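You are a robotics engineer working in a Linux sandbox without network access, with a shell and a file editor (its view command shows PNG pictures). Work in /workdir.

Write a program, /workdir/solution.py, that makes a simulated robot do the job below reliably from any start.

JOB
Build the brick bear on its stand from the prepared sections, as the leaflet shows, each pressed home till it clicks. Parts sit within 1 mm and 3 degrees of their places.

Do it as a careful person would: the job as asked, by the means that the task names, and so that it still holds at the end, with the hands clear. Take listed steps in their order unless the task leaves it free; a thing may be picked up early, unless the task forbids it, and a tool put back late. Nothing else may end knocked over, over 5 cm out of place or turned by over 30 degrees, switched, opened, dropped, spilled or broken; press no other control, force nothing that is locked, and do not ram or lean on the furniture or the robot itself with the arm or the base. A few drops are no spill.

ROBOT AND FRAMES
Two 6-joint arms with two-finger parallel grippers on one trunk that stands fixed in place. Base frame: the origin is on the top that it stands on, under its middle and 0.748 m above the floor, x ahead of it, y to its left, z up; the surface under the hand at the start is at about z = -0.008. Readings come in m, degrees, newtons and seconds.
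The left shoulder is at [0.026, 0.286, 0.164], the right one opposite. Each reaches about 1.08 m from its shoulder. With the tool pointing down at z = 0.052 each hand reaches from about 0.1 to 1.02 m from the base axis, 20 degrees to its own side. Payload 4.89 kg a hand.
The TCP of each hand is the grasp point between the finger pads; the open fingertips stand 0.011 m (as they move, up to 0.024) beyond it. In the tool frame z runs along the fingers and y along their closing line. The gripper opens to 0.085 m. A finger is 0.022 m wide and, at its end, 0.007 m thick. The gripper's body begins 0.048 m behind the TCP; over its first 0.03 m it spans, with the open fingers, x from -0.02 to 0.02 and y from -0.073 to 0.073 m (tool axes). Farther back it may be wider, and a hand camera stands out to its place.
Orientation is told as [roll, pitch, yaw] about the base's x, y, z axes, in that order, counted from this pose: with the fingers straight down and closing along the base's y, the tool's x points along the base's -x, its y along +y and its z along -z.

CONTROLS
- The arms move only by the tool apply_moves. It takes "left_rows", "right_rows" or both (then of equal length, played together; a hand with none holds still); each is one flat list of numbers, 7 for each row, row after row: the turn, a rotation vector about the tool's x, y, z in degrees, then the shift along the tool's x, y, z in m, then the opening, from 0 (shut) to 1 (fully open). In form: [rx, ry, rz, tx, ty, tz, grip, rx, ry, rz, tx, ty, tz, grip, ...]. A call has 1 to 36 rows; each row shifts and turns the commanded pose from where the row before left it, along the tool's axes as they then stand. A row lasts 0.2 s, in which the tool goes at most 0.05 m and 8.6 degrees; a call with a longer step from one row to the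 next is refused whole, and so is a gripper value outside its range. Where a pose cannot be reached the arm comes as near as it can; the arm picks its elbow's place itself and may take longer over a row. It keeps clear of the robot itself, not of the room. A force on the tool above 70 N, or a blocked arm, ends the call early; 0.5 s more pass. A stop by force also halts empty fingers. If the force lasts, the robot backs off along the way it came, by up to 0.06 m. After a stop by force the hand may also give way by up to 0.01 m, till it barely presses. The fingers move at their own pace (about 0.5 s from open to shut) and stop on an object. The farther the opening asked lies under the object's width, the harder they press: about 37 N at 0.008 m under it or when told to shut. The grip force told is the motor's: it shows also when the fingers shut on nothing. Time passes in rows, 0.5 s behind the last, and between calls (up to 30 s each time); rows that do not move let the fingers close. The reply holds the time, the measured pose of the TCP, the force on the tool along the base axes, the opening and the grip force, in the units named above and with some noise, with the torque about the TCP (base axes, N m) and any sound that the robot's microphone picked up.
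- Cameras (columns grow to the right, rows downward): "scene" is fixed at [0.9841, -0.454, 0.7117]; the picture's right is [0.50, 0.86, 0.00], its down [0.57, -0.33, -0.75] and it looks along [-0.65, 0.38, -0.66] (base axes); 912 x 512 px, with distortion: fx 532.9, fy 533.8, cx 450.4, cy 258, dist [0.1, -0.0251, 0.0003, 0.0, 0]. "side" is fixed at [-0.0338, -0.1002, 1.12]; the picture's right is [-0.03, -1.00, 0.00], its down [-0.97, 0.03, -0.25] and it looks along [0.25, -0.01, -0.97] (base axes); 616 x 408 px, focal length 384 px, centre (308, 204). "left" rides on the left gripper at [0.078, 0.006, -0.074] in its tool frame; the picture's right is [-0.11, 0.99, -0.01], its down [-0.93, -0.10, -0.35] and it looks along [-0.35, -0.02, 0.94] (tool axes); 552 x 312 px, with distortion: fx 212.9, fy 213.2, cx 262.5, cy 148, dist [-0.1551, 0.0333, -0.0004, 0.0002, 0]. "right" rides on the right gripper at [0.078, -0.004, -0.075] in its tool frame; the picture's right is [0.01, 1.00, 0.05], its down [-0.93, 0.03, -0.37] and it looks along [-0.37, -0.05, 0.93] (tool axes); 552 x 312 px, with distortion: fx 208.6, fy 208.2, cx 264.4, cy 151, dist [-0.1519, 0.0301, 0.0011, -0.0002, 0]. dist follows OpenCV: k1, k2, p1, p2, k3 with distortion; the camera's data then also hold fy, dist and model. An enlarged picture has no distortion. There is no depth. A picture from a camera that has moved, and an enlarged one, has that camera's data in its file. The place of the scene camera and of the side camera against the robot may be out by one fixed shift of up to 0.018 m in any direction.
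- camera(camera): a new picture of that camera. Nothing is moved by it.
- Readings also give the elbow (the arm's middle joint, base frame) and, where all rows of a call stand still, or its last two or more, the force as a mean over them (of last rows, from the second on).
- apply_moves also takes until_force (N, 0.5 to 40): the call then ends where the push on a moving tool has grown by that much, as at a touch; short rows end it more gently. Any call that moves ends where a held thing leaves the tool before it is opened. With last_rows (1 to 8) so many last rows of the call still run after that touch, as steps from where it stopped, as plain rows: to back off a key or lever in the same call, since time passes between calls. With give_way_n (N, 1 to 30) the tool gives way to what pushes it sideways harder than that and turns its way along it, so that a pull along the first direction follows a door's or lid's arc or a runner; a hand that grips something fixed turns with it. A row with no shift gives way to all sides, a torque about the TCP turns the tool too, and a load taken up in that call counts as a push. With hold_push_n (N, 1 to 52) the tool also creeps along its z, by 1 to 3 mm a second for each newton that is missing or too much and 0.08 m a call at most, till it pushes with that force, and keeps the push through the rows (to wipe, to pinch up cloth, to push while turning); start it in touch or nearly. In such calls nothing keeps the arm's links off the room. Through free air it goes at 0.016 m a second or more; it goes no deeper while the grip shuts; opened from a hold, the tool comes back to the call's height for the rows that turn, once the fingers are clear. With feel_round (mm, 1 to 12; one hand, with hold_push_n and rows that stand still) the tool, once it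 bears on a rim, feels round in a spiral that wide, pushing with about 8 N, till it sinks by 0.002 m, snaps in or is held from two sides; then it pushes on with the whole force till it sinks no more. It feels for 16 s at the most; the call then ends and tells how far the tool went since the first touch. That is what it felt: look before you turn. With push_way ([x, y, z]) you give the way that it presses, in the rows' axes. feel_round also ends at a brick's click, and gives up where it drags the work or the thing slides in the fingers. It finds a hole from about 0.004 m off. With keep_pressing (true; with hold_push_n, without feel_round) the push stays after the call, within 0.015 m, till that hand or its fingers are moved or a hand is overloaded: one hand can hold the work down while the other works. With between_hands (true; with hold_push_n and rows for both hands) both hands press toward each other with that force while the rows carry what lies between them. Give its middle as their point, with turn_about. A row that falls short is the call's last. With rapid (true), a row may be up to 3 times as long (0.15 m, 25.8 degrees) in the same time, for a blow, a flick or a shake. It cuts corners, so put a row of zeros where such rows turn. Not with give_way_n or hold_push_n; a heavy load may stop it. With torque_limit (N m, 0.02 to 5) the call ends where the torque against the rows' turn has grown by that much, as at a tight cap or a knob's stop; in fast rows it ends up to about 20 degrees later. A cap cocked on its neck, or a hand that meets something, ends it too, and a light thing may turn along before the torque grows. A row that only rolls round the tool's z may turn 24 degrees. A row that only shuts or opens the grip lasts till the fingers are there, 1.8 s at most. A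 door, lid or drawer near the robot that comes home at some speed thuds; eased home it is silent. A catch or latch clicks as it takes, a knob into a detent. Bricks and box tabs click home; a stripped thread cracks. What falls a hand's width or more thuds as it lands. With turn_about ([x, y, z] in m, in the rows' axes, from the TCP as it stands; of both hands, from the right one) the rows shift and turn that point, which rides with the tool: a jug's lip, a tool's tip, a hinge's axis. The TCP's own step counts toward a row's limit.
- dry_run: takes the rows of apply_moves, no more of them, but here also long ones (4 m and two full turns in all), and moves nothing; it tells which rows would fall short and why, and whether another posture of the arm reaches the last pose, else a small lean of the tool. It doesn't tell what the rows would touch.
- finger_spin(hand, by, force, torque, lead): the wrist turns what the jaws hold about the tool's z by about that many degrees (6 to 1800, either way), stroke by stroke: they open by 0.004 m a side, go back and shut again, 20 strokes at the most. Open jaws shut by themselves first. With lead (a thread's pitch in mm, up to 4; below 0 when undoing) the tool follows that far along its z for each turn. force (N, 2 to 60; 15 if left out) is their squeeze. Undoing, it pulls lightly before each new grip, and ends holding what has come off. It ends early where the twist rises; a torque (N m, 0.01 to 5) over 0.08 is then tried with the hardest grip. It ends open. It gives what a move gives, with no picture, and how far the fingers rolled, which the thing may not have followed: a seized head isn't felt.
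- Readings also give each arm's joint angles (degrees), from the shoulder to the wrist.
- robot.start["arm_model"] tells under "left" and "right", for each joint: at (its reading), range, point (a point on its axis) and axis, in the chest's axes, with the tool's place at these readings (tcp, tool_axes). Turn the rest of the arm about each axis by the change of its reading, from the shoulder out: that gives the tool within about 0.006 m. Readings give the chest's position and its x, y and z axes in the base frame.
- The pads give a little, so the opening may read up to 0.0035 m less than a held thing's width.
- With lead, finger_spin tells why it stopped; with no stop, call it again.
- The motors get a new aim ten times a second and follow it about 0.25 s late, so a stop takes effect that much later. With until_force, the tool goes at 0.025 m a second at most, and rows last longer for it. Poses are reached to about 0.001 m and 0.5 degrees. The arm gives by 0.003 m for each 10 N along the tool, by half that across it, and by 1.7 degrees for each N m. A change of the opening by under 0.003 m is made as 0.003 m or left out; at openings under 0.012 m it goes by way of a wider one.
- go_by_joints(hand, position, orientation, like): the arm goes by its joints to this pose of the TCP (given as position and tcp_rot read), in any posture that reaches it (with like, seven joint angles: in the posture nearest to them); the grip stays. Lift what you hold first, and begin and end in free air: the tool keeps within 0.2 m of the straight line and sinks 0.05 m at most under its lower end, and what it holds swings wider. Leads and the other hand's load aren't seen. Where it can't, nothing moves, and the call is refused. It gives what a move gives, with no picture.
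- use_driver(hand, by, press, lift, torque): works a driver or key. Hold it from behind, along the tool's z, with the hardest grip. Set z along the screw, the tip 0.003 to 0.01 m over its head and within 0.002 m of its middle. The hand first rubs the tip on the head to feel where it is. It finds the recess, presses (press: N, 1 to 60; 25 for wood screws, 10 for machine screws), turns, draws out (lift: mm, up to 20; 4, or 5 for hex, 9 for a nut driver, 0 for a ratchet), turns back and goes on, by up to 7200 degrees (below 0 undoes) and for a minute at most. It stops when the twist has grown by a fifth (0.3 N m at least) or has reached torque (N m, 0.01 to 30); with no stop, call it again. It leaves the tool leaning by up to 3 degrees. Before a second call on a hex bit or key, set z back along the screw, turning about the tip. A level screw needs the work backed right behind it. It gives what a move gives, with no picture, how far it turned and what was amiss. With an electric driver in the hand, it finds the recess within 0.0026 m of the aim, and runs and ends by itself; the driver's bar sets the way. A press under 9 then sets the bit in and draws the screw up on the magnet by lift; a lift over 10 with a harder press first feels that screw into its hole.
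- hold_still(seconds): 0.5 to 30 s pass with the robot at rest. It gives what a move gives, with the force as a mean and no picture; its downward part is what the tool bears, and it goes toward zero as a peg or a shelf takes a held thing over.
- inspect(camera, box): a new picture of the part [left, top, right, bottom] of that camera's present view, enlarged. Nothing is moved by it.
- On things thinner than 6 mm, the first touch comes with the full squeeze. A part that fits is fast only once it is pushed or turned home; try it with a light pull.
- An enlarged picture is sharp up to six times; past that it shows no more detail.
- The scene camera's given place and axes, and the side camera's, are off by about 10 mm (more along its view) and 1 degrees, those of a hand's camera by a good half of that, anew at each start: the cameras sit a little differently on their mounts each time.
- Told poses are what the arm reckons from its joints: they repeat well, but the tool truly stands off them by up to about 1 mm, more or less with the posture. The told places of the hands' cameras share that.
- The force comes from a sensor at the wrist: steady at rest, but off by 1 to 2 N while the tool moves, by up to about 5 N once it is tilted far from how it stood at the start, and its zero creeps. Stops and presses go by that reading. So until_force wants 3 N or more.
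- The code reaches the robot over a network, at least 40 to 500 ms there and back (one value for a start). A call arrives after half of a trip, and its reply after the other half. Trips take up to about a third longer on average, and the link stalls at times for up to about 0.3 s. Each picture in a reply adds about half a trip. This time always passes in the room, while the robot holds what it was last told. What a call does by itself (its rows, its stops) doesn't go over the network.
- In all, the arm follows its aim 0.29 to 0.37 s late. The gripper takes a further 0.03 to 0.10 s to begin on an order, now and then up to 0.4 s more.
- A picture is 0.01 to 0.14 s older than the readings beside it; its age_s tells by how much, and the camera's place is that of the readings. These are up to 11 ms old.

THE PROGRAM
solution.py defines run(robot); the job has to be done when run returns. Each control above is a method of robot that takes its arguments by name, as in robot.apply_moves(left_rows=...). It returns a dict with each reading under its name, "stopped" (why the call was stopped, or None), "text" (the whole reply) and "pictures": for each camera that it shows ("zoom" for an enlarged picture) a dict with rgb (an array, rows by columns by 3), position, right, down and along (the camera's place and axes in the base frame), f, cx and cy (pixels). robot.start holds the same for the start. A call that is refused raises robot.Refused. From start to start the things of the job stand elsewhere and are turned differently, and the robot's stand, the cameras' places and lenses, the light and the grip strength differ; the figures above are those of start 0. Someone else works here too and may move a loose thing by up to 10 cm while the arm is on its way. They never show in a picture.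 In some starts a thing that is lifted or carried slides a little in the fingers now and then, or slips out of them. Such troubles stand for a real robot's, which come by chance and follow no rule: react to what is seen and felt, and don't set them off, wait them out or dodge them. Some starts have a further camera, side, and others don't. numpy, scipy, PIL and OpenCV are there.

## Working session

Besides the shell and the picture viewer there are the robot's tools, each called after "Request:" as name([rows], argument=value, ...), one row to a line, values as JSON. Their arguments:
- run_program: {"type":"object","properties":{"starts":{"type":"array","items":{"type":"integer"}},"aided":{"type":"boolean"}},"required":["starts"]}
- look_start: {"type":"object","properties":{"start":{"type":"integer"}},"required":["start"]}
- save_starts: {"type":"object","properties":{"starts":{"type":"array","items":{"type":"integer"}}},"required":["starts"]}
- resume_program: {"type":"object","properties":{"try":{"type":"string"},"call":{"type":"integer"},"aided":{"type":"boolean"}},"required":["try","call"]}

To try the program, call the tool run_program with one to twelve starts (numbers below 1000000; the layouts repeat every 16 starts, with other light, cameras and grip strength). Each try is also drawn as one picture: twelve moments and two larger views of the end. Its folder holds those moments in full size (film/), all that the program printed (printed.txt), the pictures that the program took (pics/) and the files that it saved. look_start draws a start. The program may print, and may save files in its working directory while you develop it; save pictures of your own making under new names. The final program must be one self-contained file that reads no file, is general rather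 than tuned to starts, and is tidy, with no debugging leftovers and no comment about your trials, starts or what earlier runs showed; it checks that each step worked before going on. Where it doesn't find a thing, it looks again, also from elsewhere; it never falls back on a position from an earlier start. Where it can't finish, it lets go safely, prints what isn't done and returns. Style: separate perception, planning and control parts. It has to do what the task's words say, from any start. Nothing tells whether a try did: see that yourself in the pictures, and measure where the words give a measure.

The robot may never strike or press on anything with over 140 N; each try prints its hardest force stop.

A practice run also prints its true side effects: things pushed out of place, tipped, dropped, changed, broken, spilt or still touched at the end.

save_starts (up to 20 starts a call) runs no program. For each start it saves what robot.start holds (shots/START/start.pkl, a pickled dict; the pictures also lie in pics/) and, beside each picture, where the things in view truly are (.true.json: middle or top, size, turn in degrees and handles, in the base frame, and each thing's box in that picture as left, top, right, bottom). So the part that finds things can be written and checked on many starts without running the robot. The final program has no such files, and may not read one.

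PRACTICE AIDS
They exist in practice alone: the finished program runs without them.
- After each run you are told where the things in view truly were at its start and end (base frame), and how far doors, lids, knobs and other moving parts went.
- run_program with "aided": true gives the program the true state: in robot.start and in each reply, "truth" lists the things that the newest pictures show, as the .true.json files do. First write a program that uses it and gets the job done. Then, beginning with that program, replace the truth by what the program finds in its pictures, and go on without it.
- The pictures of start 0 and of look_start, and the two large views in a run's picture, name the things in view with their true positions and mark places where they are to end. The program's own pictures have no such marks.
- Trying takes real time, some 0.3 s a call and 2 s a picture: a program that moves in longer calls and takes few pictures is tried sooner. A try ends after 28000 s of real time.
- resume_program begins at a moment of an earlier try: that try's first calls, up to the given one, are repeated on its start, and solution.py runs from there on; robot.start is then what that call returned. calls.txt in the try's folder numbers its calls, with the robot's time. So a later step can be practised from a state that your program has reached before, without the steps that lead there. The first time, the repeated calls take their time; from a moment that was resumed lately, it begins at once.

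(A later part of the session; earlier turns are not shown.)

Request:
run_program(starts=[40001,41010,42003,43012,44005,45014,46007,47018,48000,49017,50012,51022])

```text
start 40001: the program ran to its end; ended at 1726 s after 1168 calls; force stops 0; side effects: none; picture: runs/040_start40001/film.png
truly, at the start (base frame, m): weighted stand middle [0.325, -0.065, 0.006], turned 173.0 degrees; brick bear boot middle [0.239, 0.37, 0.011], turned 47.0 degrees; brick bear boot middle [0.418, -0.179, 0.011], turned 16.0 degrees; brick bear leg middle [0.336, -0.188, 0.008], turned -116.0 degrees; brick bear leg middle [0.373, -0.393, 0.008], turned 119.0 degrees; brick bear hip piece middle [0.239, 0.12, 0.008], turned -153.0 degrees; brick bear chest piece middle [0.373, 0.27, 0.011], turned 109.0 degrees; brick bear scarf middle [0.229, -0.189, 0.004], turned 98.0 degrees; brick bear arm middle [0.424, 0.047, 0.016], turned -54.0 degrees; brick bear arm middle [0.31, 0.254, 0.016], turned -148.0 degrees; brick bear head middle [0.168, -0.04, 0.02], turned 54.0 degrees; brick bear ear middle [0.564, 0.261, 0.007], turned 174.0 degrees; brick bear ear middle [0.356, -0.28, 0.007], turned 137.0 degrees; brick bear hat middle [0.424, 0.143, 0.01], turned -30.0 degrees; leaflet middle [0.604, -0.033, 0.132], turned -93.0 degrees
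truly, at the end (base frame, m): weighted stand middle [0.325, -0.065, 0.006], turned 173.0 degrees; brick bear boot middle [0.35, -0.06, 0.027], turned 173.0 degrees; brick bear boot middle [0.302, -0.054, 0.027], turned 173.0 degrees; brick bear leg middle [0.349, -0.068, 0.049], turned -97.0 degrees; brick bear leg middle [0.301, -0.062, 0.049], turned 173.0 degrees; brick bear hip piece middle [0.325, -0.065, 0.068], turned 173.0 degrees; brick bear chest piece middle [0.325, -0.065, 0.091], turned 173.0 degrees; brick bear scarf middle [0.326, -0.062, 0.11], turned 173.0 degrees; brick bear arm middle [0.365, -0.071, 0.122], turned -7.0 degrees; brick bear arm middle [0.285, -0.06, 0.122], turned 172.0 degrees; brick bear head middle [0.326, -0.062, 0.139], turned 173.0 degrees; brick bear ear middle [0.353, -0.069, 0.17], turned 173.0 degrees; brick bear ear middle [0.297, -0.062, 0.17], turned 172.0 degrees; brick bear hat middle [0.325, -0.066, 0.173], turned -97.0 degrees
The first boot is home.
The second boot is home.
The first leg is home.
The second leg is home.
Setback: the hip piece is not where it was.
Setback: the hip piece slid in the fingers.
Setback: the left arm was stopped: stopped in row 16 (left hand): the held thing left the tool; the commanded pose is now the measured one.
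Setback: the hip piece slid in the fingers.
The hip piece is home.
The chest piece is home.
The scarf is home.
Setback: the arm slid in the fingers.
The first arm is home.
The second arm is home.
Setback: the head slid in the fingers.
The head is home.
The first ear is home.
The second ear is home.
The hat is home.
The bear is built.

start 41010: the program ran to its end; ended at 1570 s after 947 calls; force stops 0; side effects: none; picture: runs/040_start41010/film.png
truly, at the start (base frame, m): weighted stand middle [0.246, 0.157, 0.009], turned 17.0 degrees; brick bear boot middle [0.303, -0.381, 0.014], turned 30.0 degrees; brick bear boot middle [0.444, -0.275, 0.014], turned -145.0 degrees; brick bear leg middle [0.395, 0.356, 0.01], turned 127.0 degrees; brick bear leg middle [0.48, 0.199, 0.01], turned 88.0 degrees; brick bear hip piece middle [0.466, 0.125, 0.01], turned 146.0 degrees; brick bear chest piece middle [0.389, -0.12, 0.014], turned 153.0 degrees; brick bear scarf middle [0.342, -0.277, 0.007], turned 156.0 degrees; brick bear arm middle [0.28, 0.033, 0.019], turned -125.0 degrees; brick bear arm middle [0.476, 0.262, 0.019], turned -39.0 degrees; brick bear head middle [0.406, -0.017, 0.023], turned -89.0 degrees; brick bear ear middle [0.397, 0.186, 0.01], turned -20.0 degrees; brick bear ear middle [0.248, -0.04, 0.01], turned 92.0 degrees; brick bear hat middle [0.337, 0.277, 0.013], turned -29.0 degrees; leaflet middle [0.66, -0.031, 0.124], turned -85.0 degrees
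truly, at the end (base frame, m): weighted stand middle [0.247, 0.157, 0.009], turned 17.0 degrees; brick bear boot middle [0.272, 0.157, 0.03], turned 17.0 degrees; brick bear boot middle [0.226, 0.143, 0.03], turned 17.0 degrees; brick bear leg middle [0.224, 0.15, 0.052], turned 17.0 degrees; brick bear leg middle [0.27, 0.164, 0.052], turned -163.0 degrees; brick bear hip piece middle [0.247, 0.157, 0.071], turned 17.0 degrees; brick bear chest piece middle [0.247, 0.157, 0.094], turned 17.0 degrees; brick bear scarf middle [0.248, 0.153, 0.113], turned 17.0 degrees; brick bear arm middle [0.209, 0.145, 0.125], turned -163.0 degrees; brick bear arm middle [0.285, 0.169, 0.125], turned 17.0 degrees; brick bear head middle [0.248, 0.153, 0.142], turned 17.0 degrees; brick bear ear middle [0.274, 0.165, 0.173], turned 17.0 degrees; brick bear ear middle [0.22, 0.149, 0.173], turned 17.0 degrees; brick bear hat middle [0.247, 0.157, 0.176], turned -163.0 degrees
The first boot is home.
The second boot is home.
The first leg is home.
The second leg is home.
The hip piece is home.
The chest piece is home.
The scarf is home.
The first arm is home.
The second arm is home.
The head is home.
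The first ear is home.
The second ear is home.
The hat is home.
The bear is built.

start 42003: the program ran to its end; ended at 1338 s after 688 calls; force stops 0; side effects: none; picture: runs/040_start42003/film.png
truly, at the start (base frame, m): weighted stand middle [0.191, -0.125, 0.0], turned 169.0 degrees; brick bear boot middle [0.172, -0.21, 0.004], turned 83.0 degrees; brick bear boot middle [0.392, -0.057, 0.004], turned 53.0 degrees; brick bear leg middle [0.386, -0.204, 0.001], turned 23.0 degrees; brick bear leg middle [0.277, 0.052, 0.001], turned 12.0 degrees; brick bear hip piece middle [0.182, -0.393, 0.001], turned -173.0 degrees; brick bear chest piece middle [0.25, 0.34, 0.004], turned -100.0 degrees; brick bear scarf middle [0.436, 0.284, -0.002], turned 6.0 degrees; brick bear arm middle [0.435, -0.018, 0.01], turned 91.0 degrees; brick bear arm middle [0.369, 0.01, 0.01], turned 7.0 degrees; brick bear head middle [0.468, 0.162, 0.014], turned -71.0 degrees; brick bear ear middle [0.143, -0.3, 0.0], turned -156.0 degrees; brick bear ear middle [0.329, -0.113, 0.0], turned 111.0 degrees; brick bear hat middle [0.214, 0.034, 0.004], turned -64.0 degrees; leaflet middle [0.64, -0.125, 0.119], turned -91.0 degrees
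truly, at the end (base frame, m): weighted stand middle [0.191, -0.125, 0.0], turned 169.0 degrees; brick bear boot middle [0.169, -0.112, 0.02], turned 169.0 degrees; brick bear boot middle [0.216, -0.122, 0.02], turned 169.0 degrees; brick bear leg middle [0.167, -0.12, 0.043], turned -11.0 degrees; brick bear leg middle [0.214, -0.13, 0.043], turned 79.0 degrees; brick bear hip piece middle [0.196, -0.409, 0.001], turned 157.0 degrees; brick bear chest piece middle [0.36, 0.1, 0.004], turned -180.0 degrees; brick bear scarf middle [0.436, 0.284, -0.002], turned 6.0 degrees; brick bear arm middle [0.435, -0.018, 0.01], turned 91.0 degrees; brick bear arm middle [0.369, 0.01, 0.01], turned 7.0 degrees; brick bear head middle [0.468, 0.162, 0.014], turned -71.0 degrees; brick bear ear middle [0.24, 0.139, 0.0], turned -90.0 degrees; brick bear ear middle [0.329, -0.113, 0.0], turned 111.0 degrees; brick bear hat middle [0.214, 0.034, 0.004], turned -64.0 degrees
Setback: the left arm was stopped: stopped in row 5 (left hand): the held thing left the tool; the commanded pose is now the measured one.
The first boot is home.
The second boot is home.
The first leg is home.
Setback: the leg slid in the fingers.
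The second leg is home.
Setback: the hip piece is not where it was.
Setback: the hip piece is not where it was.
Setback: the hip piece is not where it was.
Setback: the hip piece is not where it was.
Setback: the hip piece is not where it was.
Setback: the hip piece is not where it was.
Setback: the hip piece is not where it was.
Setback: the hip piece is not where it was.
Setback: the right arm was stopped: stopped in row 5 (right hand): the held thing left the tool; the commanded pose is now the measured one.
Setback: the hip piece is not where it was.
Setback: the hip piece is not where it was.
Setback: the hip piece is not where it was.
Giving up: there were too many setbacks in a row.
Not done: hip piece, chest piece, scarf, first arm, second arm, head, first ear, second ear, hat.

start 43012: the program ran to its end; ended at 1844 s after 1010 calls; force stops 0; side effects: none; picture: runs/040_start43012/film.png
truly, at the start (base frame, m): weighted stand middle [0.398, -0.3, 0.0], turned -174.0 degrees; brick bear boot middle [0.377, 0.142, 0.005], turned -12.0 degrees; brick bear boot middle [0.164, -0.043, 0.005], turned -134.0 degrees; brick bear leg middle [0.211, -0.223, 0.001], turned 79.0 degrees; brick bear leg middle [0.213, -0.084, 0.001], turned -163.0 degrees; brick bear hip piece middle [0.292, -0.104, 0.001], turned -40.0 degrees; brick bear chest piece middle [0.354, 0.019, 0.005], turned 14.0 degrees; brick bear scarf middle [0.277, -0.414, -0.002], turned 19.0 degrees; brick bear arm middle [0.243, 0.027, 0.01], turned 76.0 degrees; brick bear arm middle [0.404, 0.252, 0.01], turned -115.0 degrees; brick bear head middle [0.252, 0.192, 0.014], turned -26.0 degrees; brick bear ear middle [0.124, 0.292, 0.001], turned -168.0 degrees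; brick bear ear middle [0.285, 0.349, 0.001], turned 54.0 degrees; brick bear hat middle [0.485, -0.025, 0.004], turned 66.0 degrees; leaflet middle [0.623, -0.036, 0.129], turned -89.0 degrees
truly, at the end (base frame, m): weighted stand middle [0.398, -0.3, 0.0], turned -174.0 degrees; brick bear boot middle [0.373, -0.294, 0.021], turned -174.0 degrees; brick bear boot middle [0.421, -0.289, 0.021], turned -174.0 degrees; brick bear leg middle [0.422, -0.297, 0.043], turned 96.0 degrees; brick bear leg middle [0.374, -0.302, 0.043], turned -174.0 degrees; brick bear hip piece middle [0.398, -0.3, 0.062], turned -174.0 degrees; brick bear chest piece middle [0.398, -0.3, 0.085], turned -174.0 degrees; brick bear scarf middle [0.397, -0.296, 0.104], turned -174.0 degrees; brick bear arm middle [0.438, -0.296, 0.116], turned 6.0 degrees; brick bear arm middle [0.358, -0.304, 0.116], turned -174.0 degrees; brick bear head middle [0.397, -0.296, 0.133], turned -174.0 degrees; brick bear ear middle [0.37, -0.302, 0.164], turned -174.0 degrees; brick bear ear middle [0.426, -0.297, 0.164], turned 6.0 degrees; brick bear hat middle [0.398, -0.3, 0.167], turned 96.0 degrees
The first boot is home.
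The second boot is home.
Setback: the right arm was stopped: stopped in row 5 (right hand): the held thing left the tool; the commanded pose is now the measured one.
The first leg is home.
The second leg is home.
The hip piece is home.
The chest piece is home.
The scarf is home.
The first arm is home.
The second arm is home.
Setback: the head slid in the fingers.
The head is home.
Setback: the ear slid in the fingers.
The first ear is home.
The second ear is home.
The hat is home.
The bear is built.

start 44005: the program ran to its end; ended at 1756 s after 1021 calls; force stops 0; side effects: none; picture: runs/040_start44005/film.png
truly, at the start (base frame, m): weighted stand middle [0.355, 0.076, 0.002], turned -85.0 degrees; brick bear boot middle [0.478, 0.335, 0.007], turned 86.0 degrees; brick bear boot middle [0.361, 0.353, 0.007], turned -1.0 degrees; brick bear leg middle [0.262, 0.289, 0.003], turned 155.0 degrees; brick bear leg middle [0.164, -0.081, 0.003], turned -15.0 degrees; brick bear hip piece middle [0.346, 0.231, 0.003], turned 77.0 degrees; brick bear chest piece middle [0.503, 0.244, 0.007], turned 176.0 degrees; brick bear scarf middle [0.317, -0.179, 0.0], turned 92.0 degrees; brick bear arm middle [0.325, -0.107, 0.012], turned 49.0 degrees; brick bear arm middle [0.252, -0.015, 0.012], turned 141.0 degrees; brick bear head middle [0.177, 0.085, 0.016], turned 81.0 degrees; brick bear ear middle [0.212, 0.246, 0.003], turned 139.0 degrees; brick bear ear middle [0.402, -0.166, 0.003], turned -164.0 degrees; brick bear hat middle [0.343, -0.25, 0.006], turned -121.0 degrees; leaflet middle [0.625, -0.023, 0.13], turned -93.0 degrees
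truly, at the end (base frame, m): weighted stand middle [0.355, 0.076, 0.002], turned -86.0 degrees; brick bear boot middle [0.346, 0.099, 0.023], turned -86.0 degrees; brick bear boot middle [0.349, 0.051, 0.023], turned -86.0 degrees; brick bear leg middle [0.357, 0.052, 0.045], turned -176.0 degrees; brick bear leg middle [0.354, 0.099, 0.045], turned -176.0 degrees; brick bear hip piece middle [0.355, 0.076, 0.064], turned -86.0 degrees; brick bear chest piece middle [0.355, 0.076, 0.087], turned -86.0 degrees; brick bear scarf middle [0.351, 0.075, 0.106], turned -86.0 degrees; brick bear arm middle [0.359, 0.036, 0.118], turned -86.0 degrees; brick bear arm middle [0.352, 0.115, 0.118], turned 94.0 degrees; brick bear head middle [0.351, 0.075, 0.135], turned -86.0 degrees; brick bear ear middle [0.357, 0.048, 0.166], turned -85.0 degrees; brick bear ear middle [0.353, 0.103, 0.166], turned 94.0 degrees; brick bear hat middle [0.355, 0.075, 0.169], turned 4.0 degrees
Setback: the boot met something above its seat.
The first boot is home.
Setback: the left arm was stopped: stopped in row 5 (left hand): the held thing left the tool; the commanded pose is now the measured one.
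The second boot is home.
The first leg is home.
The second leg is home.
The hip piece is home.
The chest piece is home.
Setback: the right arm was stopped: stopped in row 20 (right hand): the held thing left the tool; the commanded pose is now the measured one.
The scarf is home.
The first arm is home.
The second arm is home.
The head is home.
The first ear is home.
Setback: the ear slid in the fingers.
The second ear is home.
The hat is home.
The bear is built.

start 45014: the program ran to its end; ended at 1437 s after 971 calls; force stops 0; side effects: none; picture: runs/040_start45014/film.png
truly, at the start (base frame, m): weighted stand middle [0.335, -0.011, 0.004], turned -178.0 degrees; brick bear boot middle [0.129, 0.255, 0.008], turned -109.0 degrees; brick bear boot middle [0.48, -0.154, 0.008], turned 175.0 degrees; brick bear leg middle [0.192, -0.331, 0.005], turned -175.0 degrees; brick bear leg middle [0.393, -0.165, 0.005], turned 178.0 degrees; brick bear hip piece middle [0.411, -0.339, 0.005], turned -34.0 degrees; brick bear chest piece middle [0.492, 0.078, 0.008], turned 165.0 degrees; brick bear scarf middle [0.482, -0.011, 0.002], turned 158.0 degrees; brick bear arm middle [0.319, 0.109, 0.014], turned 124.0 degrees; brick bear arm middle [0.189, 0.19, 0.014], turned -92.0 degrees; brick bear head middle [0.399, 0.218, 0.018], turned -178.0 degrees; brick bear ear middle [0.434, 0.404, 0.004], turned -77.0 degrees; brick bear ear middle [0.277, 0.068, 0.004], turned -154.0 degrees; brick bear hat middle [0.39, 0.324, 0.008], turned 31.0 degrees; leaflet middle [0.648, 0.097, 0.126], turned -90.0 degrees
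truly, at the end (base frame, m): weighted stand middle [0.335, -0.01, 0.004], turned -178.0 degrees; brick bear boot middle [0.311, -0.003, 0.024], turned -178.0 degrees; brick bear boot middle [0.359, -0.001, 0.024], turned -178.0 degrees; brick bear leg middle [0.311, -0.011, 0.047], turned -178.0 degrees; brick bear leg middle [0.359, -0.009, 0.047], turned -178.0 degrees; brick bear hip piece middle [0.335, -0.01, 0.066], turned -178.0 degrees; brick bear chest piece middle [0.335, -0.01, 0.088], turned -178.0 degrees; brick bear scarf middle [0.335, -0.006, 0.108], turned -178.0 degrees; brick bear arm middle [0.375, -0.009, 0.12], turned 2.0 degrees; brick bear arm middle [0.295, -0.012, 0.12], turned -178.0 degrees; brick bear head middle [0.335, -0.006, 0.137], turned -178.0 degrees; brick bear ear middle [0.307, -0.012, 0.168], turned 2.0 degrees; brick bear ear middle [0.363, -0.01, 0.168], turned -178.0 degrees; brick bear hat middle [0.335, -0.011, 0.171], turned 2.0 degrees
The first boot is home.
The second boot is home.
The first leg is home.
The second leg is home.
The hip piece is home.
The chest piece is home.
Setback: the fingers did not close well on the scarf.
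Setback: the scarf is not where it was.
The scarf is home.
The first arm is home.
The second arm is home.
The head is home.
The first ear is home.
The second ear is home.
The hat is home.
The bear is built.

start 46007: the program ran to its end; ended at 1338 s after 903 calls; force stops 0; side effects: none; picture: runs/040_start46007/film.png
truly, at the start (base frame, m): weighted stand middle [0.318, 0.004, 0.005], turned -103.0 degrees; brick bear boot middle [0.217, 0.172, 0.009], turned 62.0 degrees; brick bear boot middle [0.393, 0.238, 0.009], turned 8.0 degrees; brick bear leg middle [0.338, 0.352, 0.006], turned -145.0 degrees; brick bear leg middle [0.438, -0.152, 0.006], turned -23.0 degrees; brick bear hip piece middle [0.309, -0.29, 0.006], turned -47.0 degrees; brick bear chest piece middle [0.503, 0.14, 0.009], turned -67.0 degrees; brick bear scarf middle [0.251, -0.138, 0.003], turned 43.0 degrees; brick bear arm middle [0.256, 0.449, 0.015], turned -103.0 degrees; brick bear arm middle [0.281, 0.169, 0.015], turned 144.0 degrees; brick bear head middle [0.44, -0.036, 0.019], turned 125.0 degrees; brick bear ear middle [0.429, 0.082, 0.005], turned -3.0 degrees; brick bear ear middle [0.513, -0.276, 0.005], turned 21.0 degrees; brick bear hat middle [0.346, -0.179, 0.009], turned -81.0 degrees; leaflet middle [0.656, -0.011, 0.125], turned -93.0 degrees
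truly, at the end (base frame, m): weighted stand middle [0.317, 0.004, 0.005], turned -103.0 degrees; brick bear boot middle [0.304, -0.017, 0.025], turned -103.0 degrees; brick bear boot middle [0.315, 0.029, 0.025], turned -103.0 degrees; brick bear leg middle [0.312, -0.019, 0.048], turned -103.0 degrees; brick bear leg middle [0.323, 0.027, 0.048], turned 77.0 degrees; brick bear hip piece middle [0.318, 0.004, 0.067], turned -103.0 degrees; brick bear chest piece middle [0.318, 0.004, 0.089], turned -103.0 degrees; brick bear scarf middle [0.314, 0.005, 0.109], turned -103.0 degrees; brick bear arm middle [0.309, -0.035, 0.121], turned -103.0 degrees; brick bear arm middle [0.327, 0.043, 0.121], turned 77.0 degrees; brick bear head middle [0.314, 0.005, 0.137], turned -103.0 degrees; brick bear ear middle [0.325, 0.031, 0.169], turned -103.0 degrees; brick bear ear middle [0.312, -0.024, 0.169], turned -103.0 degrees; brick bear hat middle [0.318, 0.004, 0.172], turned 77.0 degrees
The first boot is home.
Setback: the boot is not where it was.
The second boot is home.
The first leg is home.
The second leg is home.
The hip piece is home.
The chest piece is home.
The scarf is home.
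The first arm is home.
The second arm is home.
The head is home.
The first ear is home.
The second ear is home.
The hat is home.
The bear is built.

start 47018: the program ran to its end; ended at 1870 s after 1218 calls; force stops 0; side effects: none; picture: runs/040_start47018/film.png
truly, at the start (base frame, m): weighted stand middle [0.35, 0.216, 0.004], turned -159.0 degrees; brick bear boot middle [0.411, 0.041, 0.008], turned 174.0 degrees; brick bear boot middle [0.25, 0.463, 0.008], turned -176.0 degrees; brick bear leg middle [0.327, -0.004, 0.005], turned 0.0 degrees; brick bear leg middle [0.244, 0.166, 0.005], turned 169.0 degrees; brick bear hip piece middle [0.201, 0.038, 0.005], turned -77.0 degrees; brick bear chest piece middle [0.395, -0.084, 0.008], turned -93.0 degrees; brick bear scarf middle [0.437, -0.197, 0.002], turned -172.0 degrees; brick bear arm middle [0.323, 0.357, 0.014], turned 161.0 degrees; brick bear arm middle [0.277, 0.057, 0.014], turned -144.0 degrees; brick bear head middle [0.074, 0.154, 0.018], turned -37.0 degrees; brick bear ear middle [0.317, 0.111, 0.004], turned 90.0 degrees; brick bear ear middle [0.345, -0.278, 0.004], turned -124.0 degrees; brick bear hat middle [0.465, 0.151, 0.008], turned -174.0 degrees; leaflet middle [0.632, 0.109, 0.129], turned -96.0 degrees
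truly, at the end (base frame, m): weighted stand middle [0.35, 0.216, 0.004], turned -159.0 degrees; brick bear boot middle [0.37, 0.232, 0.024], turned -159.0 degrees; brick bear boot middle [0.325, 0.215, 0.024], turned -159.0 degrees; brick bear leg middle [0.373, 0.225, 0.047], turned 21.0 degrees; brick bear leg middle [0.328, 0.208, 0.047], turned -159.0 degrees; brick bear hip piece middle [0.35, 0.216, 0.066], turned -159.0 degrees; brick bear chest piece middle [0.35, 0.216, 0.088], turned -159.0 degrees; brick bear scarf middle [0.349, 0.22, 0.108], turned -159.0 degrees; brick bear arm middle [0.313, 0.202, 0.12], turned -159.0 degrees; brick bear arm middle [0.388, 0.231, 0.12], turned 21.0 degrees; brick bear head middle [0.349, 0.22, 0.137], turned -159.0 degrees; brick bear ear middle [0.376, 0.226, 0.168], turned 21.0 degrees; brick bear ear middle [0.324, 0.206, 0.168], turned -159.0 degrees; brick bear hat middle [0.35, 0.216, 0.171], turned -159.0 degrees
The first boot is home.
The second boot is home.
The first leg is home.
The second leg is home.
Setback: the hip piece did not go home.
The hip piece is home.
Setback: the chest piece slid in the fingers.
Setback: the chest piece slid in the fingers.
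The chest piece is home.
Setback: the left arm was stopped: stopped in row 5 (left hand): the held thing left the tool; the commanded pose is now the measured one.
The scarf is home.
The first arm is home.
The second arm is home.
Setback: the head slid in the fingers.
The head is home.
The first ear is home.
The second ear is home.
The hat is home.
The bear is built.

start 48000: the program ran to its end; ended at 1691 s after 1075 calls; force stops 0; side effects: none; picture: runs/040_start48000/film.png
truly, at the start (base frame, m): weighted stand middle [0.253, -0.107, 0.001], turned -91.0 degrees; brick bear boot middle [0.292, -0.001, 0.005], turned 31.0 degrees; brick bear boot middle [0.14, 0.273, 0.005], turned -129.0 degrees; brick bear leg middle [0.099, -0.001, 0.002], turned -149.0 degrees; brick bear leg middle [0.256, -0.298, 0.002], turned -48.0 degrees; brick bear hip piece middle [0.52, -0.385, 0.002], turned 131.0 degrees; brick bear chest piece middle [0.425, 0.262, 0.005], turned -111.0 degrees; brick bear scarf middle [0.186, -0.328, -0.001], turned -162.0 degrees; brick bear arm middle [0.156, -0.191, 0.011], turned -95.0 degrees; brick bear arm middle [0.412, -0.173, 0.011], turned -149.0 degrees; brick bear head middle [0.406, 0.061, 0.015], turned -105.0 degrees; brick bear ear middle [0.244, 0.053, 0.001], turned 119.0 degrees; brick bear ear middle [0.285, -0.238, 0.001], turned -129.0 degrees; brick bear hat middle [0.072, -0.263, 0.005], turned -34.0 degrees; leaflet middle [0.574, -0.025, 0.118], turned -92.0 degrees
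truly, at the end (base frame, m): weighted stand middle [0.252, -0.108, 0.001], turned -91.0 degrees; brick bear boot middle [0.245, -0.084, 0.021], turned -91.0 degrees; brick bear boot middle [0.244, -0.132, 0.021], turned -91.0 degrees; brick bear leg middle [0.253, -0.084, 0.044], turned -91.0 degrees; brick bear leg middle [0.252, -0.132, 0.044], turned 179.0 degrees; brick bear hip piece middle [0.253, -0.108, 0.063], turned -91.0 degrees; brick bear chest piece middle [0.253, -0.108, 0.085], turned -91.0 degrees; brick bear scarf middle [0.249, -0.108, 0.105], turned -91.0 degrees; brick bear arm middle [0.254, -0.068, 0.117], turned 89.0 degrees; brick bear arm middle [0.252, -0.148, 0.117], turned -91.0 degrees; brick bear head middle [0.249, -0.108, 0.133], turned -91.0 degrees; brick bear ear middle [0.254, -0.08, 0.165], turned 89.0 degrees; brick bear ear middle [0.252, -0.136, 0.165], turned -91.0 degrees; brick bear hat middle [0.253, -0.108, 0.168], turned -1.0 degrees
The first boot is home.
The second boot is home.
The first leg is home.
The second leg is home.
The hip piece is home.
The chest piece is home.
Setback: the scarf slid in the fingers.
Setback: the scarf slid in the fingers.
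Setback: the scarf did not go home.
The scarf is home.
The first arm is home.
The second arm is home.
The head is home.
The first ear is home.
The second ear is home.
The hat is home.
The bear is built.

start 49017: the program ran to its end; ended at 1523 s after 970 calls; force stops 0; side effects: none; picture: runs/040_start49017/film.png
truly, at the start (base frame, m): weighted stand middle [0.163, 0.121, 0.003], turned 76.0 degrees; brick bear boot middle [0.208, -0.027, 0.008], turned 53.0 degrees; brick bear boot middle [0.332, 0.277, 0.008], turned 4.0 degrees; brick bear leg middle [0.366, 0.151, 0.004], turned 10.0 degrees; brick bear leg middle [0.414, -0.044, 0.004], turned 23.0 degrees; brick bear hip piece middle [0.423, 0.362, 0.004], turned 74.0 degrees; brick bear chest piece middle [0.442, 0.076, 0.008], turned -92.0 degrees; brick bear scarf middle [0.215, -0.202, 0.001], turned 106.0 degrees; brick bear arm middle [0.38, 0.292, 0.013], turned -119.0 degrees; brick bear arm middle [0.152, 0.29, 0.013], turned -92.0 degrees; brick bear head middle [0.298, 0.058, 0.017], turned 173.0 degrees; brick bear ear middle [0.297, 0.141, 0.004], turned -95.0 degrees; brick bear ear middle [0.321, -0.247, 0.004], turned -86.0 degrees; brick bear hat middle [0.213, 0.34, 0.007], turned -161.0 degrees; leaflet middle [0.66, 0.03, 0.13], turned -94.0 degrees
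truly, at the end (base frame, m): weighted stand middle [0.163, 0.121, 0.003], turned 77.0 degrees; brick bear boot middle [0.165, 0.096, 0.024], turned 77.0 degrees; brick bear boot middle [0.177, 0.143, 0.024], turned 77.0 degrees; brick bear leg middle [0.169, 0.144, 0.046], turned 77.0 degrees; brick bear leg middle [0.158, 0.098, 0.046], turned 167.0 degrees; brick bear hip piece middle [0.163, 0.121, 0.065], turned 77.0 degrees; brick bear chest piece middle [0.163, 0.121, 0.088], turned 77.0 degrees; brick bear scarf middle [0.167, 0.12, 0.107], turned 77.0 degrees; brick bear arm middle [0.173, 0.16, 0.119], turned 76.0 degrees; brick bear arm middle [0.154, 0.082, 0.119], turned -104.0 degrees; brick bear head middle [0.167, 0.12, 0.136], turned 77.0 degrees; brick bear ear middle [0.157, 0.094, 0.167], turned -103.0 degrees; brick bear ear middle [0.17, 0.148, 0.167], turned 77.0 degrees; brick bear hat middle [0.163, 0.121, 0.17], turned -103.0 degrees
The first boot is home.
The second boot is home.
Setback: the leg slid in the fingers.
The first leg is home.
The second leg is home.
The hip piece is home.
Setback: the chest piece slid in the fingers.
The chest piece is home.
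Setback: the scarf slid in the fingers.
The scarf is home.
The first arm is home.
The second arm is home.
The head is home.
The first ear is home.
The second ear is home.
The hat is home.
The bear is built.

start 50012: the program ran to its end; ended at 1820 s after 1135 calls; force stops 0; side effects: none; picture: runs/040_start50012/film.png
truly, at the start (base frame, m): weighted stand middle [0.293, 0.008, 0.008], turned 98.0 degrees; brick bear boot middle [0.192, -0.254, 0.013], turned -41.0 degrees; brick bear boot middle [0.365, -0.163, 0.013], turned -14.0 degrees; brick bear leg middle [0.357, 0.356, 0.01], turned 33.0 degrees; brick bear leg middle [0.218, 0.352, 0.01], turned 25.0 degrees; brick bear hip piece middle [0.412, 0.022, 0.01], turned -44.0 degrees; brick bear chest piece middle [0.276, -0.148, 0.013], turned 125.0 degrees; brick bear scarf middle [0.467, 0.184, 0.007], turned -54.0 degrees; brick bear arm middle [0.515, 0.335, 0.019], turned 164.0 degrees; brick bear arm middle [0.127, 0.053, 0.019], turned -136.0 degrees; brick bear head middle [0.325, 0.285, 0.023], turned -7.0 degrees; brick bear ear middle [0.289, 0.15, 0.009], turned 114.0 degrees; brick bear ear middle [0.413, -0.3, 0.009], turned 121.0 degrees; brick bear hat middle [0.123, 0.25, 0.012], turned -149.0 degrees; leaflet middle [0.638, 0.054, 0.14], turned -93.0 degrees
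truly, at the end (base frame, m): weighted stand middle [0.293, 0.008, 0.008], turned 97.0 degrees; brick bear boot middle [0.298, 0.033, 0.029], turned 97.0 degrees; brick bear boot middle [0.304, -0.015, 0.029], turned 97.0 degrees; brick bear leg middle [0.29, 0.032, 0.051], turned -83.0 degrees; brick bear leg middle [0.296, -0.016, 0.051], turned -83.0 degrees; brick bear hip piece middle [0.293, 0.008, 0.071], turned 97.0 degrees; brick bear chest piece middle [0.293, 0.008, 0.093], turned 97.0 degrees; brick bear scarf middle [0.297, 0.009, 0.112], turned 97.0 degrees; brick bear arm middle [0.298, -0.032, 0.124], turned -83.0 degrees; brick bear arm middle [0.288, 0.048, 0.124], turned 97.0 degrees; brick bear head middle [0.297, 0.009, 0.141], turned 97.0 degrees; brick bear ear middle [0.296, -0.02, 0.172], turned 97.0 degrees; brick bear ear middle [0.289, 0.036, 0.172], turned 97.0 degrees; brick bear hat middle [0.292, 0.008, 0.175], turned 97.0 degrees
The first boot is home.
Setback: the boot slid in the fingers.
Setback: the left arm was stopped: stopped in row 6 (left hand): the held thing left the tool; the commanded pose is now the measured one.
Setback: the left arm was stopped: stopped in row 5 (left hand): the held thing left the tool; the commanded pose is now the measured one.
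The second boot is home.
The first leg is home.
The second leg is home.
Setback: the hip piece is not where it was.
Setback: the hip piece slid in the fingers.
The hip piece is home.
The chest piece is home.
The scarf is home.
The first arm is home.
Setback: the left arm was stopped: stopped in row 21 (left hand): the held thing left the tool; the commanded pose is now the measured one.
The second arm is home.
The head is home.
The first ear is home.
The second ear is home.
The hat is home.
The bear is built.

start 51022: the program ran to its end; ended at 1517 s after 929 calls; force stops 0; side effects: none; picture: runs/040_start51022/film.png
truly, at the start (base frame, m): weighted stand middle [0.22, 0.115, -0.001], turned -57.0 degrees; brick bear boot middle [0.267, -0.166, 0.004], turned -54.0 degrees; brick bear boot middle [0.382, -0.014, 0.004], turned -91.0 degrees; brick bear leg middle [0.436, 0.184, 0.001], turned 37.0 degrees; brick bear leg middle [0.33, 0.17, 0.001], turned 169.0 degrees; brick bear hip piece middle [0.49, 0.456, 0.001], turned 64.0 degrees; brick bear chest piece middle [0.167, -0.057, 0.004], turned -62.0 degrees; brick bear scarf middle [0.453, -0.145, -0.002], turned -6.0 degrees; brick bear arm middle [0.345, 0.447, 0.01], turned 5.0 degrees; brick bear arm middle [0.358, -0.157, 0.01], turned -12.0 degrees; brick bear head middle [0.197, 0.309, 0.014], turned 125.0 degrees; brick bear ear middle [0.353, 0.299, 0.0], turned 13.0 degrees; brick bear ear middle [0.377, 0.053, 0.0], turned -144.0 degrees; brick bear hat middle [0.43, 0.319, 0.003], turned -104.0 degrees; leaflet middle [0.63, 0.09, 0.132], turned -93.0 degrees
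truly, at the end (base frame, m): weighted stand middle [0.22, 0.114, -0.001], turned -57.0 degrees; brick bear boot middle [0.227, 0.09, 0.02], turned -57.0 degrees; brick bear boot middle [0.201, 0.13, 0.02], turned -57.0 degrees; brick bear leg middle [0.233, 0.094, 0.042], turned 123.0 degrees; brick bear leg middle [0.207, 0.134, 0.043], turned -147.0 degrees; brick bear hip piece middle [0.22, 0.114, 0.062], turned -57.0 degrees; brick bear chest piece middle [0.22, 0.114, 0.084], turned -57.0 degrees; brick bear scarf middle [0.217, 0.112, 0.103], turned -57.0 degrees; brick bear arm middle [0.242, 0.08, 0.115], turned -57.0 degrees; brick bear arm middle [0.199, 0.148, 0.115], turned 123.0 degrees; brick bear head middle [0.217, 0.112, 0.132], turned -57.0 degrees; brick bear ear middle [0.235, 0.09, 0.163], turned -57.0 degrees; brick bear ear middle [0.205, 0.137, 0.163], turned 123.0 degrees; brick bear hat middle [0.22, 0.114, 0.166], turned -147.0 degrees
The first boot is home.
The second boot is home.
The first leg is home.
The second leg is home.
The hip piece is home.
The chest piece is home.
The scarf is home.
The first arm is home.
The second arm is home.
The head is home.
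The first ear is home.
The second ear is home.
The hat is home.
The bear is built.
```

```bash
cd /workdir; cp solution.py bak/final040.py; ls runs/040_start42003/pics | grep png | tr '\n' ' ' | cut -c1-2500; sed -n 50,320p src/d_find.py
```

```text
000_left.png 000_right.png 000_scene.png 000_side.png 011_left.png 012_zoom.png 014_zoom.png 015_zoom.png 016_zoom.png 017_zoom.png 019_zoom.png 020_zoom.png 021_zoom.png 022_zoom.png 024_zoom.png 028_left.png 029_zoom.png 030_zoom.png 031_zoom.png 033_zoom.png 034_zoom.png 035_zoom.png 045_right.png 049_right.png 050_zoom.png 051_zoom.png 052_zoom.png 066_zoom.png 069_zoom.png 073_zoom.png 077_zoom.png 081_zoom.png 097_zoom.png 101_zoom.png 104_zoom.png 108_zoom.png 111_zoom.png 158_zoom.png 164_zoom.png 189_zoom.png 195_zoom.png 208_zoom.png 232_zoom.png 241_zoom.png 243_zoom.png 246_zoom.png 291_zoom.png 300_zoom.png 302_zoom.png 305_zoom.png 348_zoom.png 357_zoom.png 359_zoom.png 362_zoom.png 410_zoom.png 419_zoom.png 421_zoom.png 424_zoom.png 426_zoom.png 439_zoom.png 447_zoom.png 449_zoom.png 452_zoom.png 555_left.png 556_zoom.png 560_left.png 561_zoom.png 562_zoom.png 572_zoom.png 576_right.png 577_zoom.png 578_zoom.png 587_zoom.png 590_right.png 591_zoom.png 592_zoom.png 602_zoom.png 605_right.png 606_zoom.png 607_zoom.png 616_zoom.png 619_right.png 620_zoom.png 622_zoom.png 631_zoom.png 634_right.png 635_zoom.png 636_zoom.png 646_zoom.png 649_right.png 650_zoom.png 651_zoom.png 660_zoom.png 663_right.png 664_zoom.png 665_zoom.png 675_zoom.png 678_right.png 679_zoom.png 680_zoom.png 689_zoom.png 699_right.png 700_zoom.png 701_zoom.png 709_zoom.png 712_right.png 713_zoom.png 714_zoom.png 723_zoom.png 727_right.png 728_zoom.png 729_zoom.png 738_zoom.png 741_right.png 742_zoom.png 
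        size = int(2 * half / grain) + 1
        points = self.point(np.dstack(np.meshgrid(range(size), range(size))))
        ahead, pixels = transform(inverse(view.pose), points)[..., 2], view.project(points)
        self.seen = view.lens.shows(pixels) & (ahead > 0.03)
        self.seen[self.seen] = ~view.hides(points[self.seen])
        blur = 0.35 * grain * view.lens.focal[0] / max(ahead.mean(), 0.1)
        rgb = sample(cv2.GaussianBlur(view.rgb, (0, 0), blur), pixels)
        grey = self.seen & (rgb.min(axis=2) > 0.7 * rgb.max(axis=2)) & (rgb.max(axis=2) > 0.15)
        nearest = np.argsort(np.abs(np.linalg.norm(points[grey] - centre, axis=1) - min(half, 0.2)))
        self.known = np.zeros_like(self.seen, np.uint8)
        for thing in known:
            drawing = self.drawing(thing.shape, thing.pose)
            self.known[drawing > 0] = drawing[drawing > 0]
        table = (rgb / TINTS[self.known])[grey][nearest[:len(nearest) // 2]]
        self.tints = rgb / np.float32(np.median(table, axis=0)) if len(table) else rgb

    @cached_property
    def evidence(self):
        evidence = colour_evidence(self.tints) * self.seen
        for colour in np.unique(self.known[self.known > 0]):
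            covered = cv2.dilate(np.uint8(self.known == colour), np.ones((5, 5))) > 0
            evidence[1:, covered] -= np.maximum(evidence[colour, covered], 0)
        return evidence

    def point(self, cells):
        return self.corner + self.grain * np.asarray(cells) @ np.eye(2, 3)

    def cell(self, points):
        """Where the line of sight through each point meets the patch."""
        eye = self.view.pose[:3, 3]
        flat = eye + (points - eye) * (self.corner[2] - eye[2]) / np.minimum(points[..., 2:] - eye[2], -0.03)
        return (flat - self.corner)[..., :2] / self.grain

    def drawing(self, shape, pose):
        """The colour that each cell would show if the shape stood at the pose."""
        towards = transform(inverse(pose), self.view.pose[:3, 3]) - shape.faces.mean(axis=1)
        facing = np.flatnonzero((towards * shape.face_normals).sum(axis=1) > 0)
        facing = facing[np.lexsort([-np.linalg.norm(towards[facing], axis=1),
                                    np.round(shape.faces[facing].mean(axis=1) @ pose[2, :3], 4)])]
        outlines = np.round(16 * self.cell(transform(pose, shape.faces[facing]))).astype(np.int32)
        drawing = np.zeros(2 * np.array(self.seen.shape), np.uint8)
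        for outline, colour in zip(outlines, shape.face_colours[facing].tolist()):
            cv2.fillConvexPoly(drawing, outline, colour, shift=3)
        return drawing[::2, ::2]

    def likeness(self, shape, pose):
        """The evidence of the colours for a shape at a pose, in all and for each cell; none if little of it shows."""
        drawing = self.drawing(shape, pose)
        cells = np.count_nonzero(drawing)
        if np.count_nonzero(drawing[self.seen]) <= 0.45 * cells:
            return 0.0, 0.0
        total = np.take_along_axis(self.evidence, drawing[None], axis=0).sum()
        return total / (self.view.pose[2, 3] - self.centre[2]) ** 2, total / cells

    def centred(self, shape, pose):
        """The pose, shifted level until the shape's middle shows at the patch's centre."""
        eye, middle = self.view.pose[:3, 3], transform(pose, shape.middle)
        return shifted(pose, eye + (self.centre - eye) * (middle[2] - eye[2]) / (self.centre[2] - eye[2]) - middle)

    def slide(self, shape, pose):
        """Shifts a shape to where its colours agree best, while it still covers the patch's centre."""
        drawing = self.drawing(shape, pose)
        left, top, width, height = cv2.boundingRect(drawing)
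        if not width:
            return 0.0, pose
        drawing = np.pad(drawing[top:top + height, left:left + width], 3)
        size = np.array(drawing.shape[::-1])
        low = len(self.seen) // 2 - size + 1
        crop = np.column_stack([np.eye(2), -low])
        scores = sum(cv2.matchTemplate(cv2.warpAffine(self.evidence[colour], crop, (2 * size - 1).tolist()),
                                       np.float32(drawing == colour), cv2.TM_CCORR)
                     for colour in np.unique(drawing)[1:])
        _, best, _, place = cv2.minMaxLoc(scores, cv2.dilate(drawing[::-1, ::-1], np.ones((7, 7))))
        shift = self.point(low + place + 3) - self.point((left, top))
        depths = self.view.pose[2, 3] - np.array([transform(pose, shape.middle)[2], self.centre[2]])
        return best, shifted(pose, shift * depths[0] / depths[1])


def patch_for(view, spot, shapes, known=()):
    half = max(np.linalg.norm(shape.high - shape.low) for shape in shapes) / 2 + 0.05
    return Patch(view, spot, half, 1.5 * MM, known)


def fit_in_patch(patch, shape, pose, spread, reach=4 * MM, **options):
    """Fits a shape by its edges, and notes how well the colours agree."""
    body = fit_edges([Body(shape, pose, spread, [patch.view], **options)], reach)
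    body.evidence, body.likeness = patch.likeness(shape, body.pose)
    return body


def fit_on_table(patch, shape, pose):
    """Fits a shape that lies level; an upright one is turned the way round that explains the view best."""
    spread = ON_TABLE if patch.view.mount.gauged else UNGAUGED
    bodies = [fit_in_patch(patch, shape, pose, spread)]
    if tilt_of(pose) < 20:
        bodies += [fit_in_patch(patch, shape, turned(bodies[0].pose, angle), spread, 2 * MM)
                   for angle in MISTAKABLE.get(shape.members[0][0], ())]
    return max(bodies, key=lambda body: body.likeness + 3 * body.support)


def fit_freely(patch, shape, pose):
    return fit_in_patch(patch, shape, pose, TUMBLED, pivot=shape.middle)


def merit(body):
    """How well a body explains its view; one that was free to tilt has to do so clearly better."""
    return body.evidence * body.support ** 2 * (0.8 if body.pivot.any() else 1.0)


def likeliest(bodies):
    return max((body for body in bodies if body.support > 0.5 and body.likeness > 0.3
                and body.support + 0.1 * body.likeness > 0.72), key=merit, default=None)


def best_guesses(patch, shape, poses, count):
    """Of a shape's poses those, well apart, whose colours agree best with a patch once they are shifted into place."""
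    scored = sorted((patch.slide(shape, patch.centred(shape, pose)) for pose in poses), key=lambda guess: -guess[0])
    guesses = []
    for score, pose in scored:
        if len(guesses) == count or score <= 0.75 * scored[0][0]:
            break
        if all(gap(other, pose)[1] > 14 for other in guesses):
            guesses.append(patch.slide(shape, pose)[1])
    return [pose for pose in guesses if patch.likeness(shape, pose)[1] > 0.2]


def identify(view, spot, shapes, known=()):
    """Which of the shapes stands upright at a spot, as a fitted body, or None."""
    patch, bodies = patch_for(view, spot, shapes, known), []
    for shape in shapes:
        poses = [frame(spot, turn("z", yaw)) for yaw in range(0, 360 // shape.symmetry, 10)]
        bodies += [fit_on_table(patch, shape, pose) for pose in best_guesses(patch, shape, poses, 3)]
    return likeliest(bodies)


def confirm(view, spot, thing):
    """A thing that is close to its known pose, fitted by its edges where its colours don't stand out, or None."""
    patch = patch_for(view, spot, [thing.shape])
    fit = fit_on_table if thing.stands_at(spot[2]) else fit_freely
    bodies = [fit(patch, thing.shape, shifted(thing.pose, (x * MM, y * MM, 0)))
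              for x, y in ((0, 0), (5, 0), (-5, 0), (0, 5), (0, -5))]
    body = max(bodies, key=lambda body: body.support)
    return body if body.support > (0.5 if body.likeness > 0.5 else 0.65) else None


def perches(view, spot, known):
    """A spot of the table, and the place on its line of sight where a thing could lie on a known one instead."""
    sight = view.onto_level(view.project(spot), spot[2] + np.arange(0, 0.2, 4 * MM)[:, None])
    blocked = hidden(sight, view.pose[:3, 3],
                     [(grown(thing.shape.boxes, 0.012), raised(thing.pose, -0.011)) for thing in known])
    return sight[np.unique([0, np.argmin(blocked)])]


def has_room(body, level, known):
    """Whether a body keeps out of the table and the known things, as far as the view can tell."""
    points = transform(body.pose, body.shape.faces.mean(axis=1))
    slack = 2 * MM + 0.025 * np.linalg.norm(body.pose[:3, 3] - body.views[0].pose[:3, 3])
    return points[:, 2].min() > level - slack and all(
        box_distance(transform(inverse(thing.pose), points), *box).all()
        for thing in known for box in grown(thing.shape.boxes, -slack))


def identify_fallen(view, spot, shape, known, guesses=()):
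    """A shape that shows at a spot of the table, however it lies or leans there, as a fitted body, or None."""
    downs = unit(np.unique(np.round(np.vstack([unit(NEIGHBOURS), shape.footings]), 1), axis=0))
    guesses = list(guesses)
    for perch in perches(view, spot, known):
        patch = patch_for(view, perch, [shape], known)
        guesses += best_guesses(patch, shape, [raised(frame(perch, turn("z", yaw) @ tipping(down)), height)
                                               for down, height in zip(downs, (downs @ shape.corners.T).max(axis=1))
                                               for yaw in range(0, 360, 15)], 40)
    bodies = [fit_freely(patch, shape, pose) for pose in guesses]
    bodies = sorted((body for body in bodies if has_room(body, spot[2], known)), key=merit)
    bodies += [fit_freely(patch, shape, shape.spun(body.pose, turn(axis, angle)))
               for body in bodies[-3:] for axis in "xyz" for angle in (10, -10)]
    bodies = sorted((body for body in bodies if has_room(body, spot[2], known)), key=merit)[-10:]
    for body in list(bodies):
        flat = shape.settled(body.pose, spot[2])
        distance, angle = gap(body.pose, flat)
        if distance < 0.015:
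            bodies.append(fit_on_table(patch, shape, flat))
        if distance < 2.5 * MM and angle < 3:
            bodies.remove(body)
        body.pose = raised(body.pose, max(spot[2] - transform(body.pose, shape.corners)[:, 2].min(), 0))
    return likeliest(bodies)


def recognise(view, spot, shapes, fallen, known, guesses=()):
    """What shows at a spot: one of the shapes standing upright, or one of the fallen ones lying in any way."""
    if not fallen:
        return identify(view, spot, shapes)
    bodies = [identify(view, spot, shapes, known)]
    view.screens += [(thing.shape.boxes, thing.pose) for thing in known]
    bodies += [identify_fallen(view, spot, shape, known, guesses) for shape in fallen]
    return likeliest(body for body in bodies if body and has_room(body, spot[2], known))


def socket_likeness(view, shape, pose):
    """How well a shape's underside shows the light rim and tubes of its socket, where a top would have no studs."""
    half = np.array(SOCKETS[shape]) * PITCH / 2
    points = np.mgrid[-half[0]:half[0]:0.4 * MM, -half[1]:half[1]:0.4 * MM].reshape(2, -1).T
    in_cell = (points + half) % PITCH - PITCH / 2
    inward = (half - np.abs(points)).min(axis=1)
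    tubes = np.abs(np.linalg.norm(PITCH / 2 - np.abs(in_cell), axis=1) - 2.8 * MM) < 0.5 * MM
    light = (inward < 1.5 * MM) | tubes & (inward > PITCH / 2)
    keep = (np.linalg.norm(in_cell, axis=1) > STUD_RADIUS) & (inward > 0.3 * MM)
    bright = sample(view.rgb, view.project(transform(pose, points[keep] @ np.eye(2, 3)))).sum(axis=1)
    return np.corrcoef(light[keep], np.log(bright + 0.02))[0, 1]


def right_way_up(body, believed):
    """A body's pose or the upended one, as its socket tells, or as was believed if neither of its ends shows."""
    view, shape, pose = body.views[0], body.shape, body.pose
    if shape not in SOCKETS:
        return pose
    upended = shape.spun(pose, turn("y", 180))
    above = unit(transform(inverse(pose), view.pose[:3, 3]) - shape.middle)[2]
    if abs(above) < 0.4:
        right = pose[:3, 2] @ believed[:3, 2] > 0
    else:
        right = (socket_likeness(view, shape, upended if above > 0 else pose) > 0.47) == (above < 0)
    return pose if right else fit_on_table(patch_for(view, pose[:3, 3], [shape]), shape, upended).pose


def eye_darkness(view, pose):
    """How bright the places of a head's eyes show against the face between and beside them."""
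    spots = np.array([(x * PITCH, -3 * PITCH, 4.5 * COURSE) for x in np.arange(-2.5, 3)])
    bright = sample(view.rgb, view.project(transform(pose, spots))).sum(axis=1)
    return np.mean([bright[eye] / min(bright[eye - 1], bright[eye + 1]) for eye in (1, 4)])


def head_by_its_eyes(view, pose):
    """The head's pose or its half turn, as its eyes tell; None if the view shows neither its front nor its back."""
    behind = transform(inverse(pose), view.pose[:3, 3])[1]
    if abs(behind) < 0.06:
        return None
    facing = turned(pose, 180) if behind > 0 else pose
    return facing if eye_darkness(view, facing) < 0.7 else turned(facing, 180)


def strange_spots(view, level, solids):
    """Spots of the table, the largest first, where the view shows colour that no known solid explains."""
    patch = Patch(view, np.append(WORK_AREA.mean(axis=0), level), np.ptp(WORK_AREA, axis=0).max() / 2, 2.5 * MM)
    a, b, bright = colour_features(cv2.GaussianBlur(patch.tints, (0, 0), 1.0))
    mask = (np.hypot(a, b) > 0.12) & (bright > -1.2) & patch.seen
    mask[mask] = ~view.hides(patch.point(np.argwhere(mask)[:, ::-1]), solids)
    count, labels, stats, _ = cv2.connectedComponentsWithStats(np.uint8(mask))
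    depth, areas = cv2.distanceTransform(np.uint8(mask), cv2.DIST_L2, 3), stats[:, 4] * patch.grain ** 2
    spots = []
    for label in sorted(range(1, count), key=lambda label: -areas[label]):
        if (9 * MM) ** 2 < areas[label] < 0.2 ** 2:
            _, thickness, _, cell = cv2.minMaxLoc(depth, np.uint8(labels == label))
            spot = patch.point(cell)
            if thickness > 1.2 and not box_distance(spot[:2], *WORK_AREA):
                spots.append(spot)
    return spots


def likely_spots(view, near, shape, known):
    """The few spots near a given one that most clearly show a shape's colours, other than on known things."""
    patch = Patch(view, near, 0.3, 2.5 * MM, known)
    colours = [colour for colour in np.unique(shape.face_colours) if COLOURS[colour] != "k"]
    score = cv2.GaussianBlur(np.maximum(patch.evidence[colours].max(axis=0), -1), (0, 0), 2.5)
    score *= np.outer(np.hanning(len(score)), np.hanning(len(score)))
    peaks = (score > 0.3) & (score == cv2.dilate(score, np.ones((25, 25))))
    spots = patch.point(np.argwhere(peaks)[np.argsort(-score[peaks]), ::-1])
    return [spot for spot in spots if not box_distance(spot[:2], *WORK_AREA)][:3]


def stretches(values, most_apart):
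    return np.split(values, np.flatnonzero(np.diff(values) > most_apart) + 1)
```

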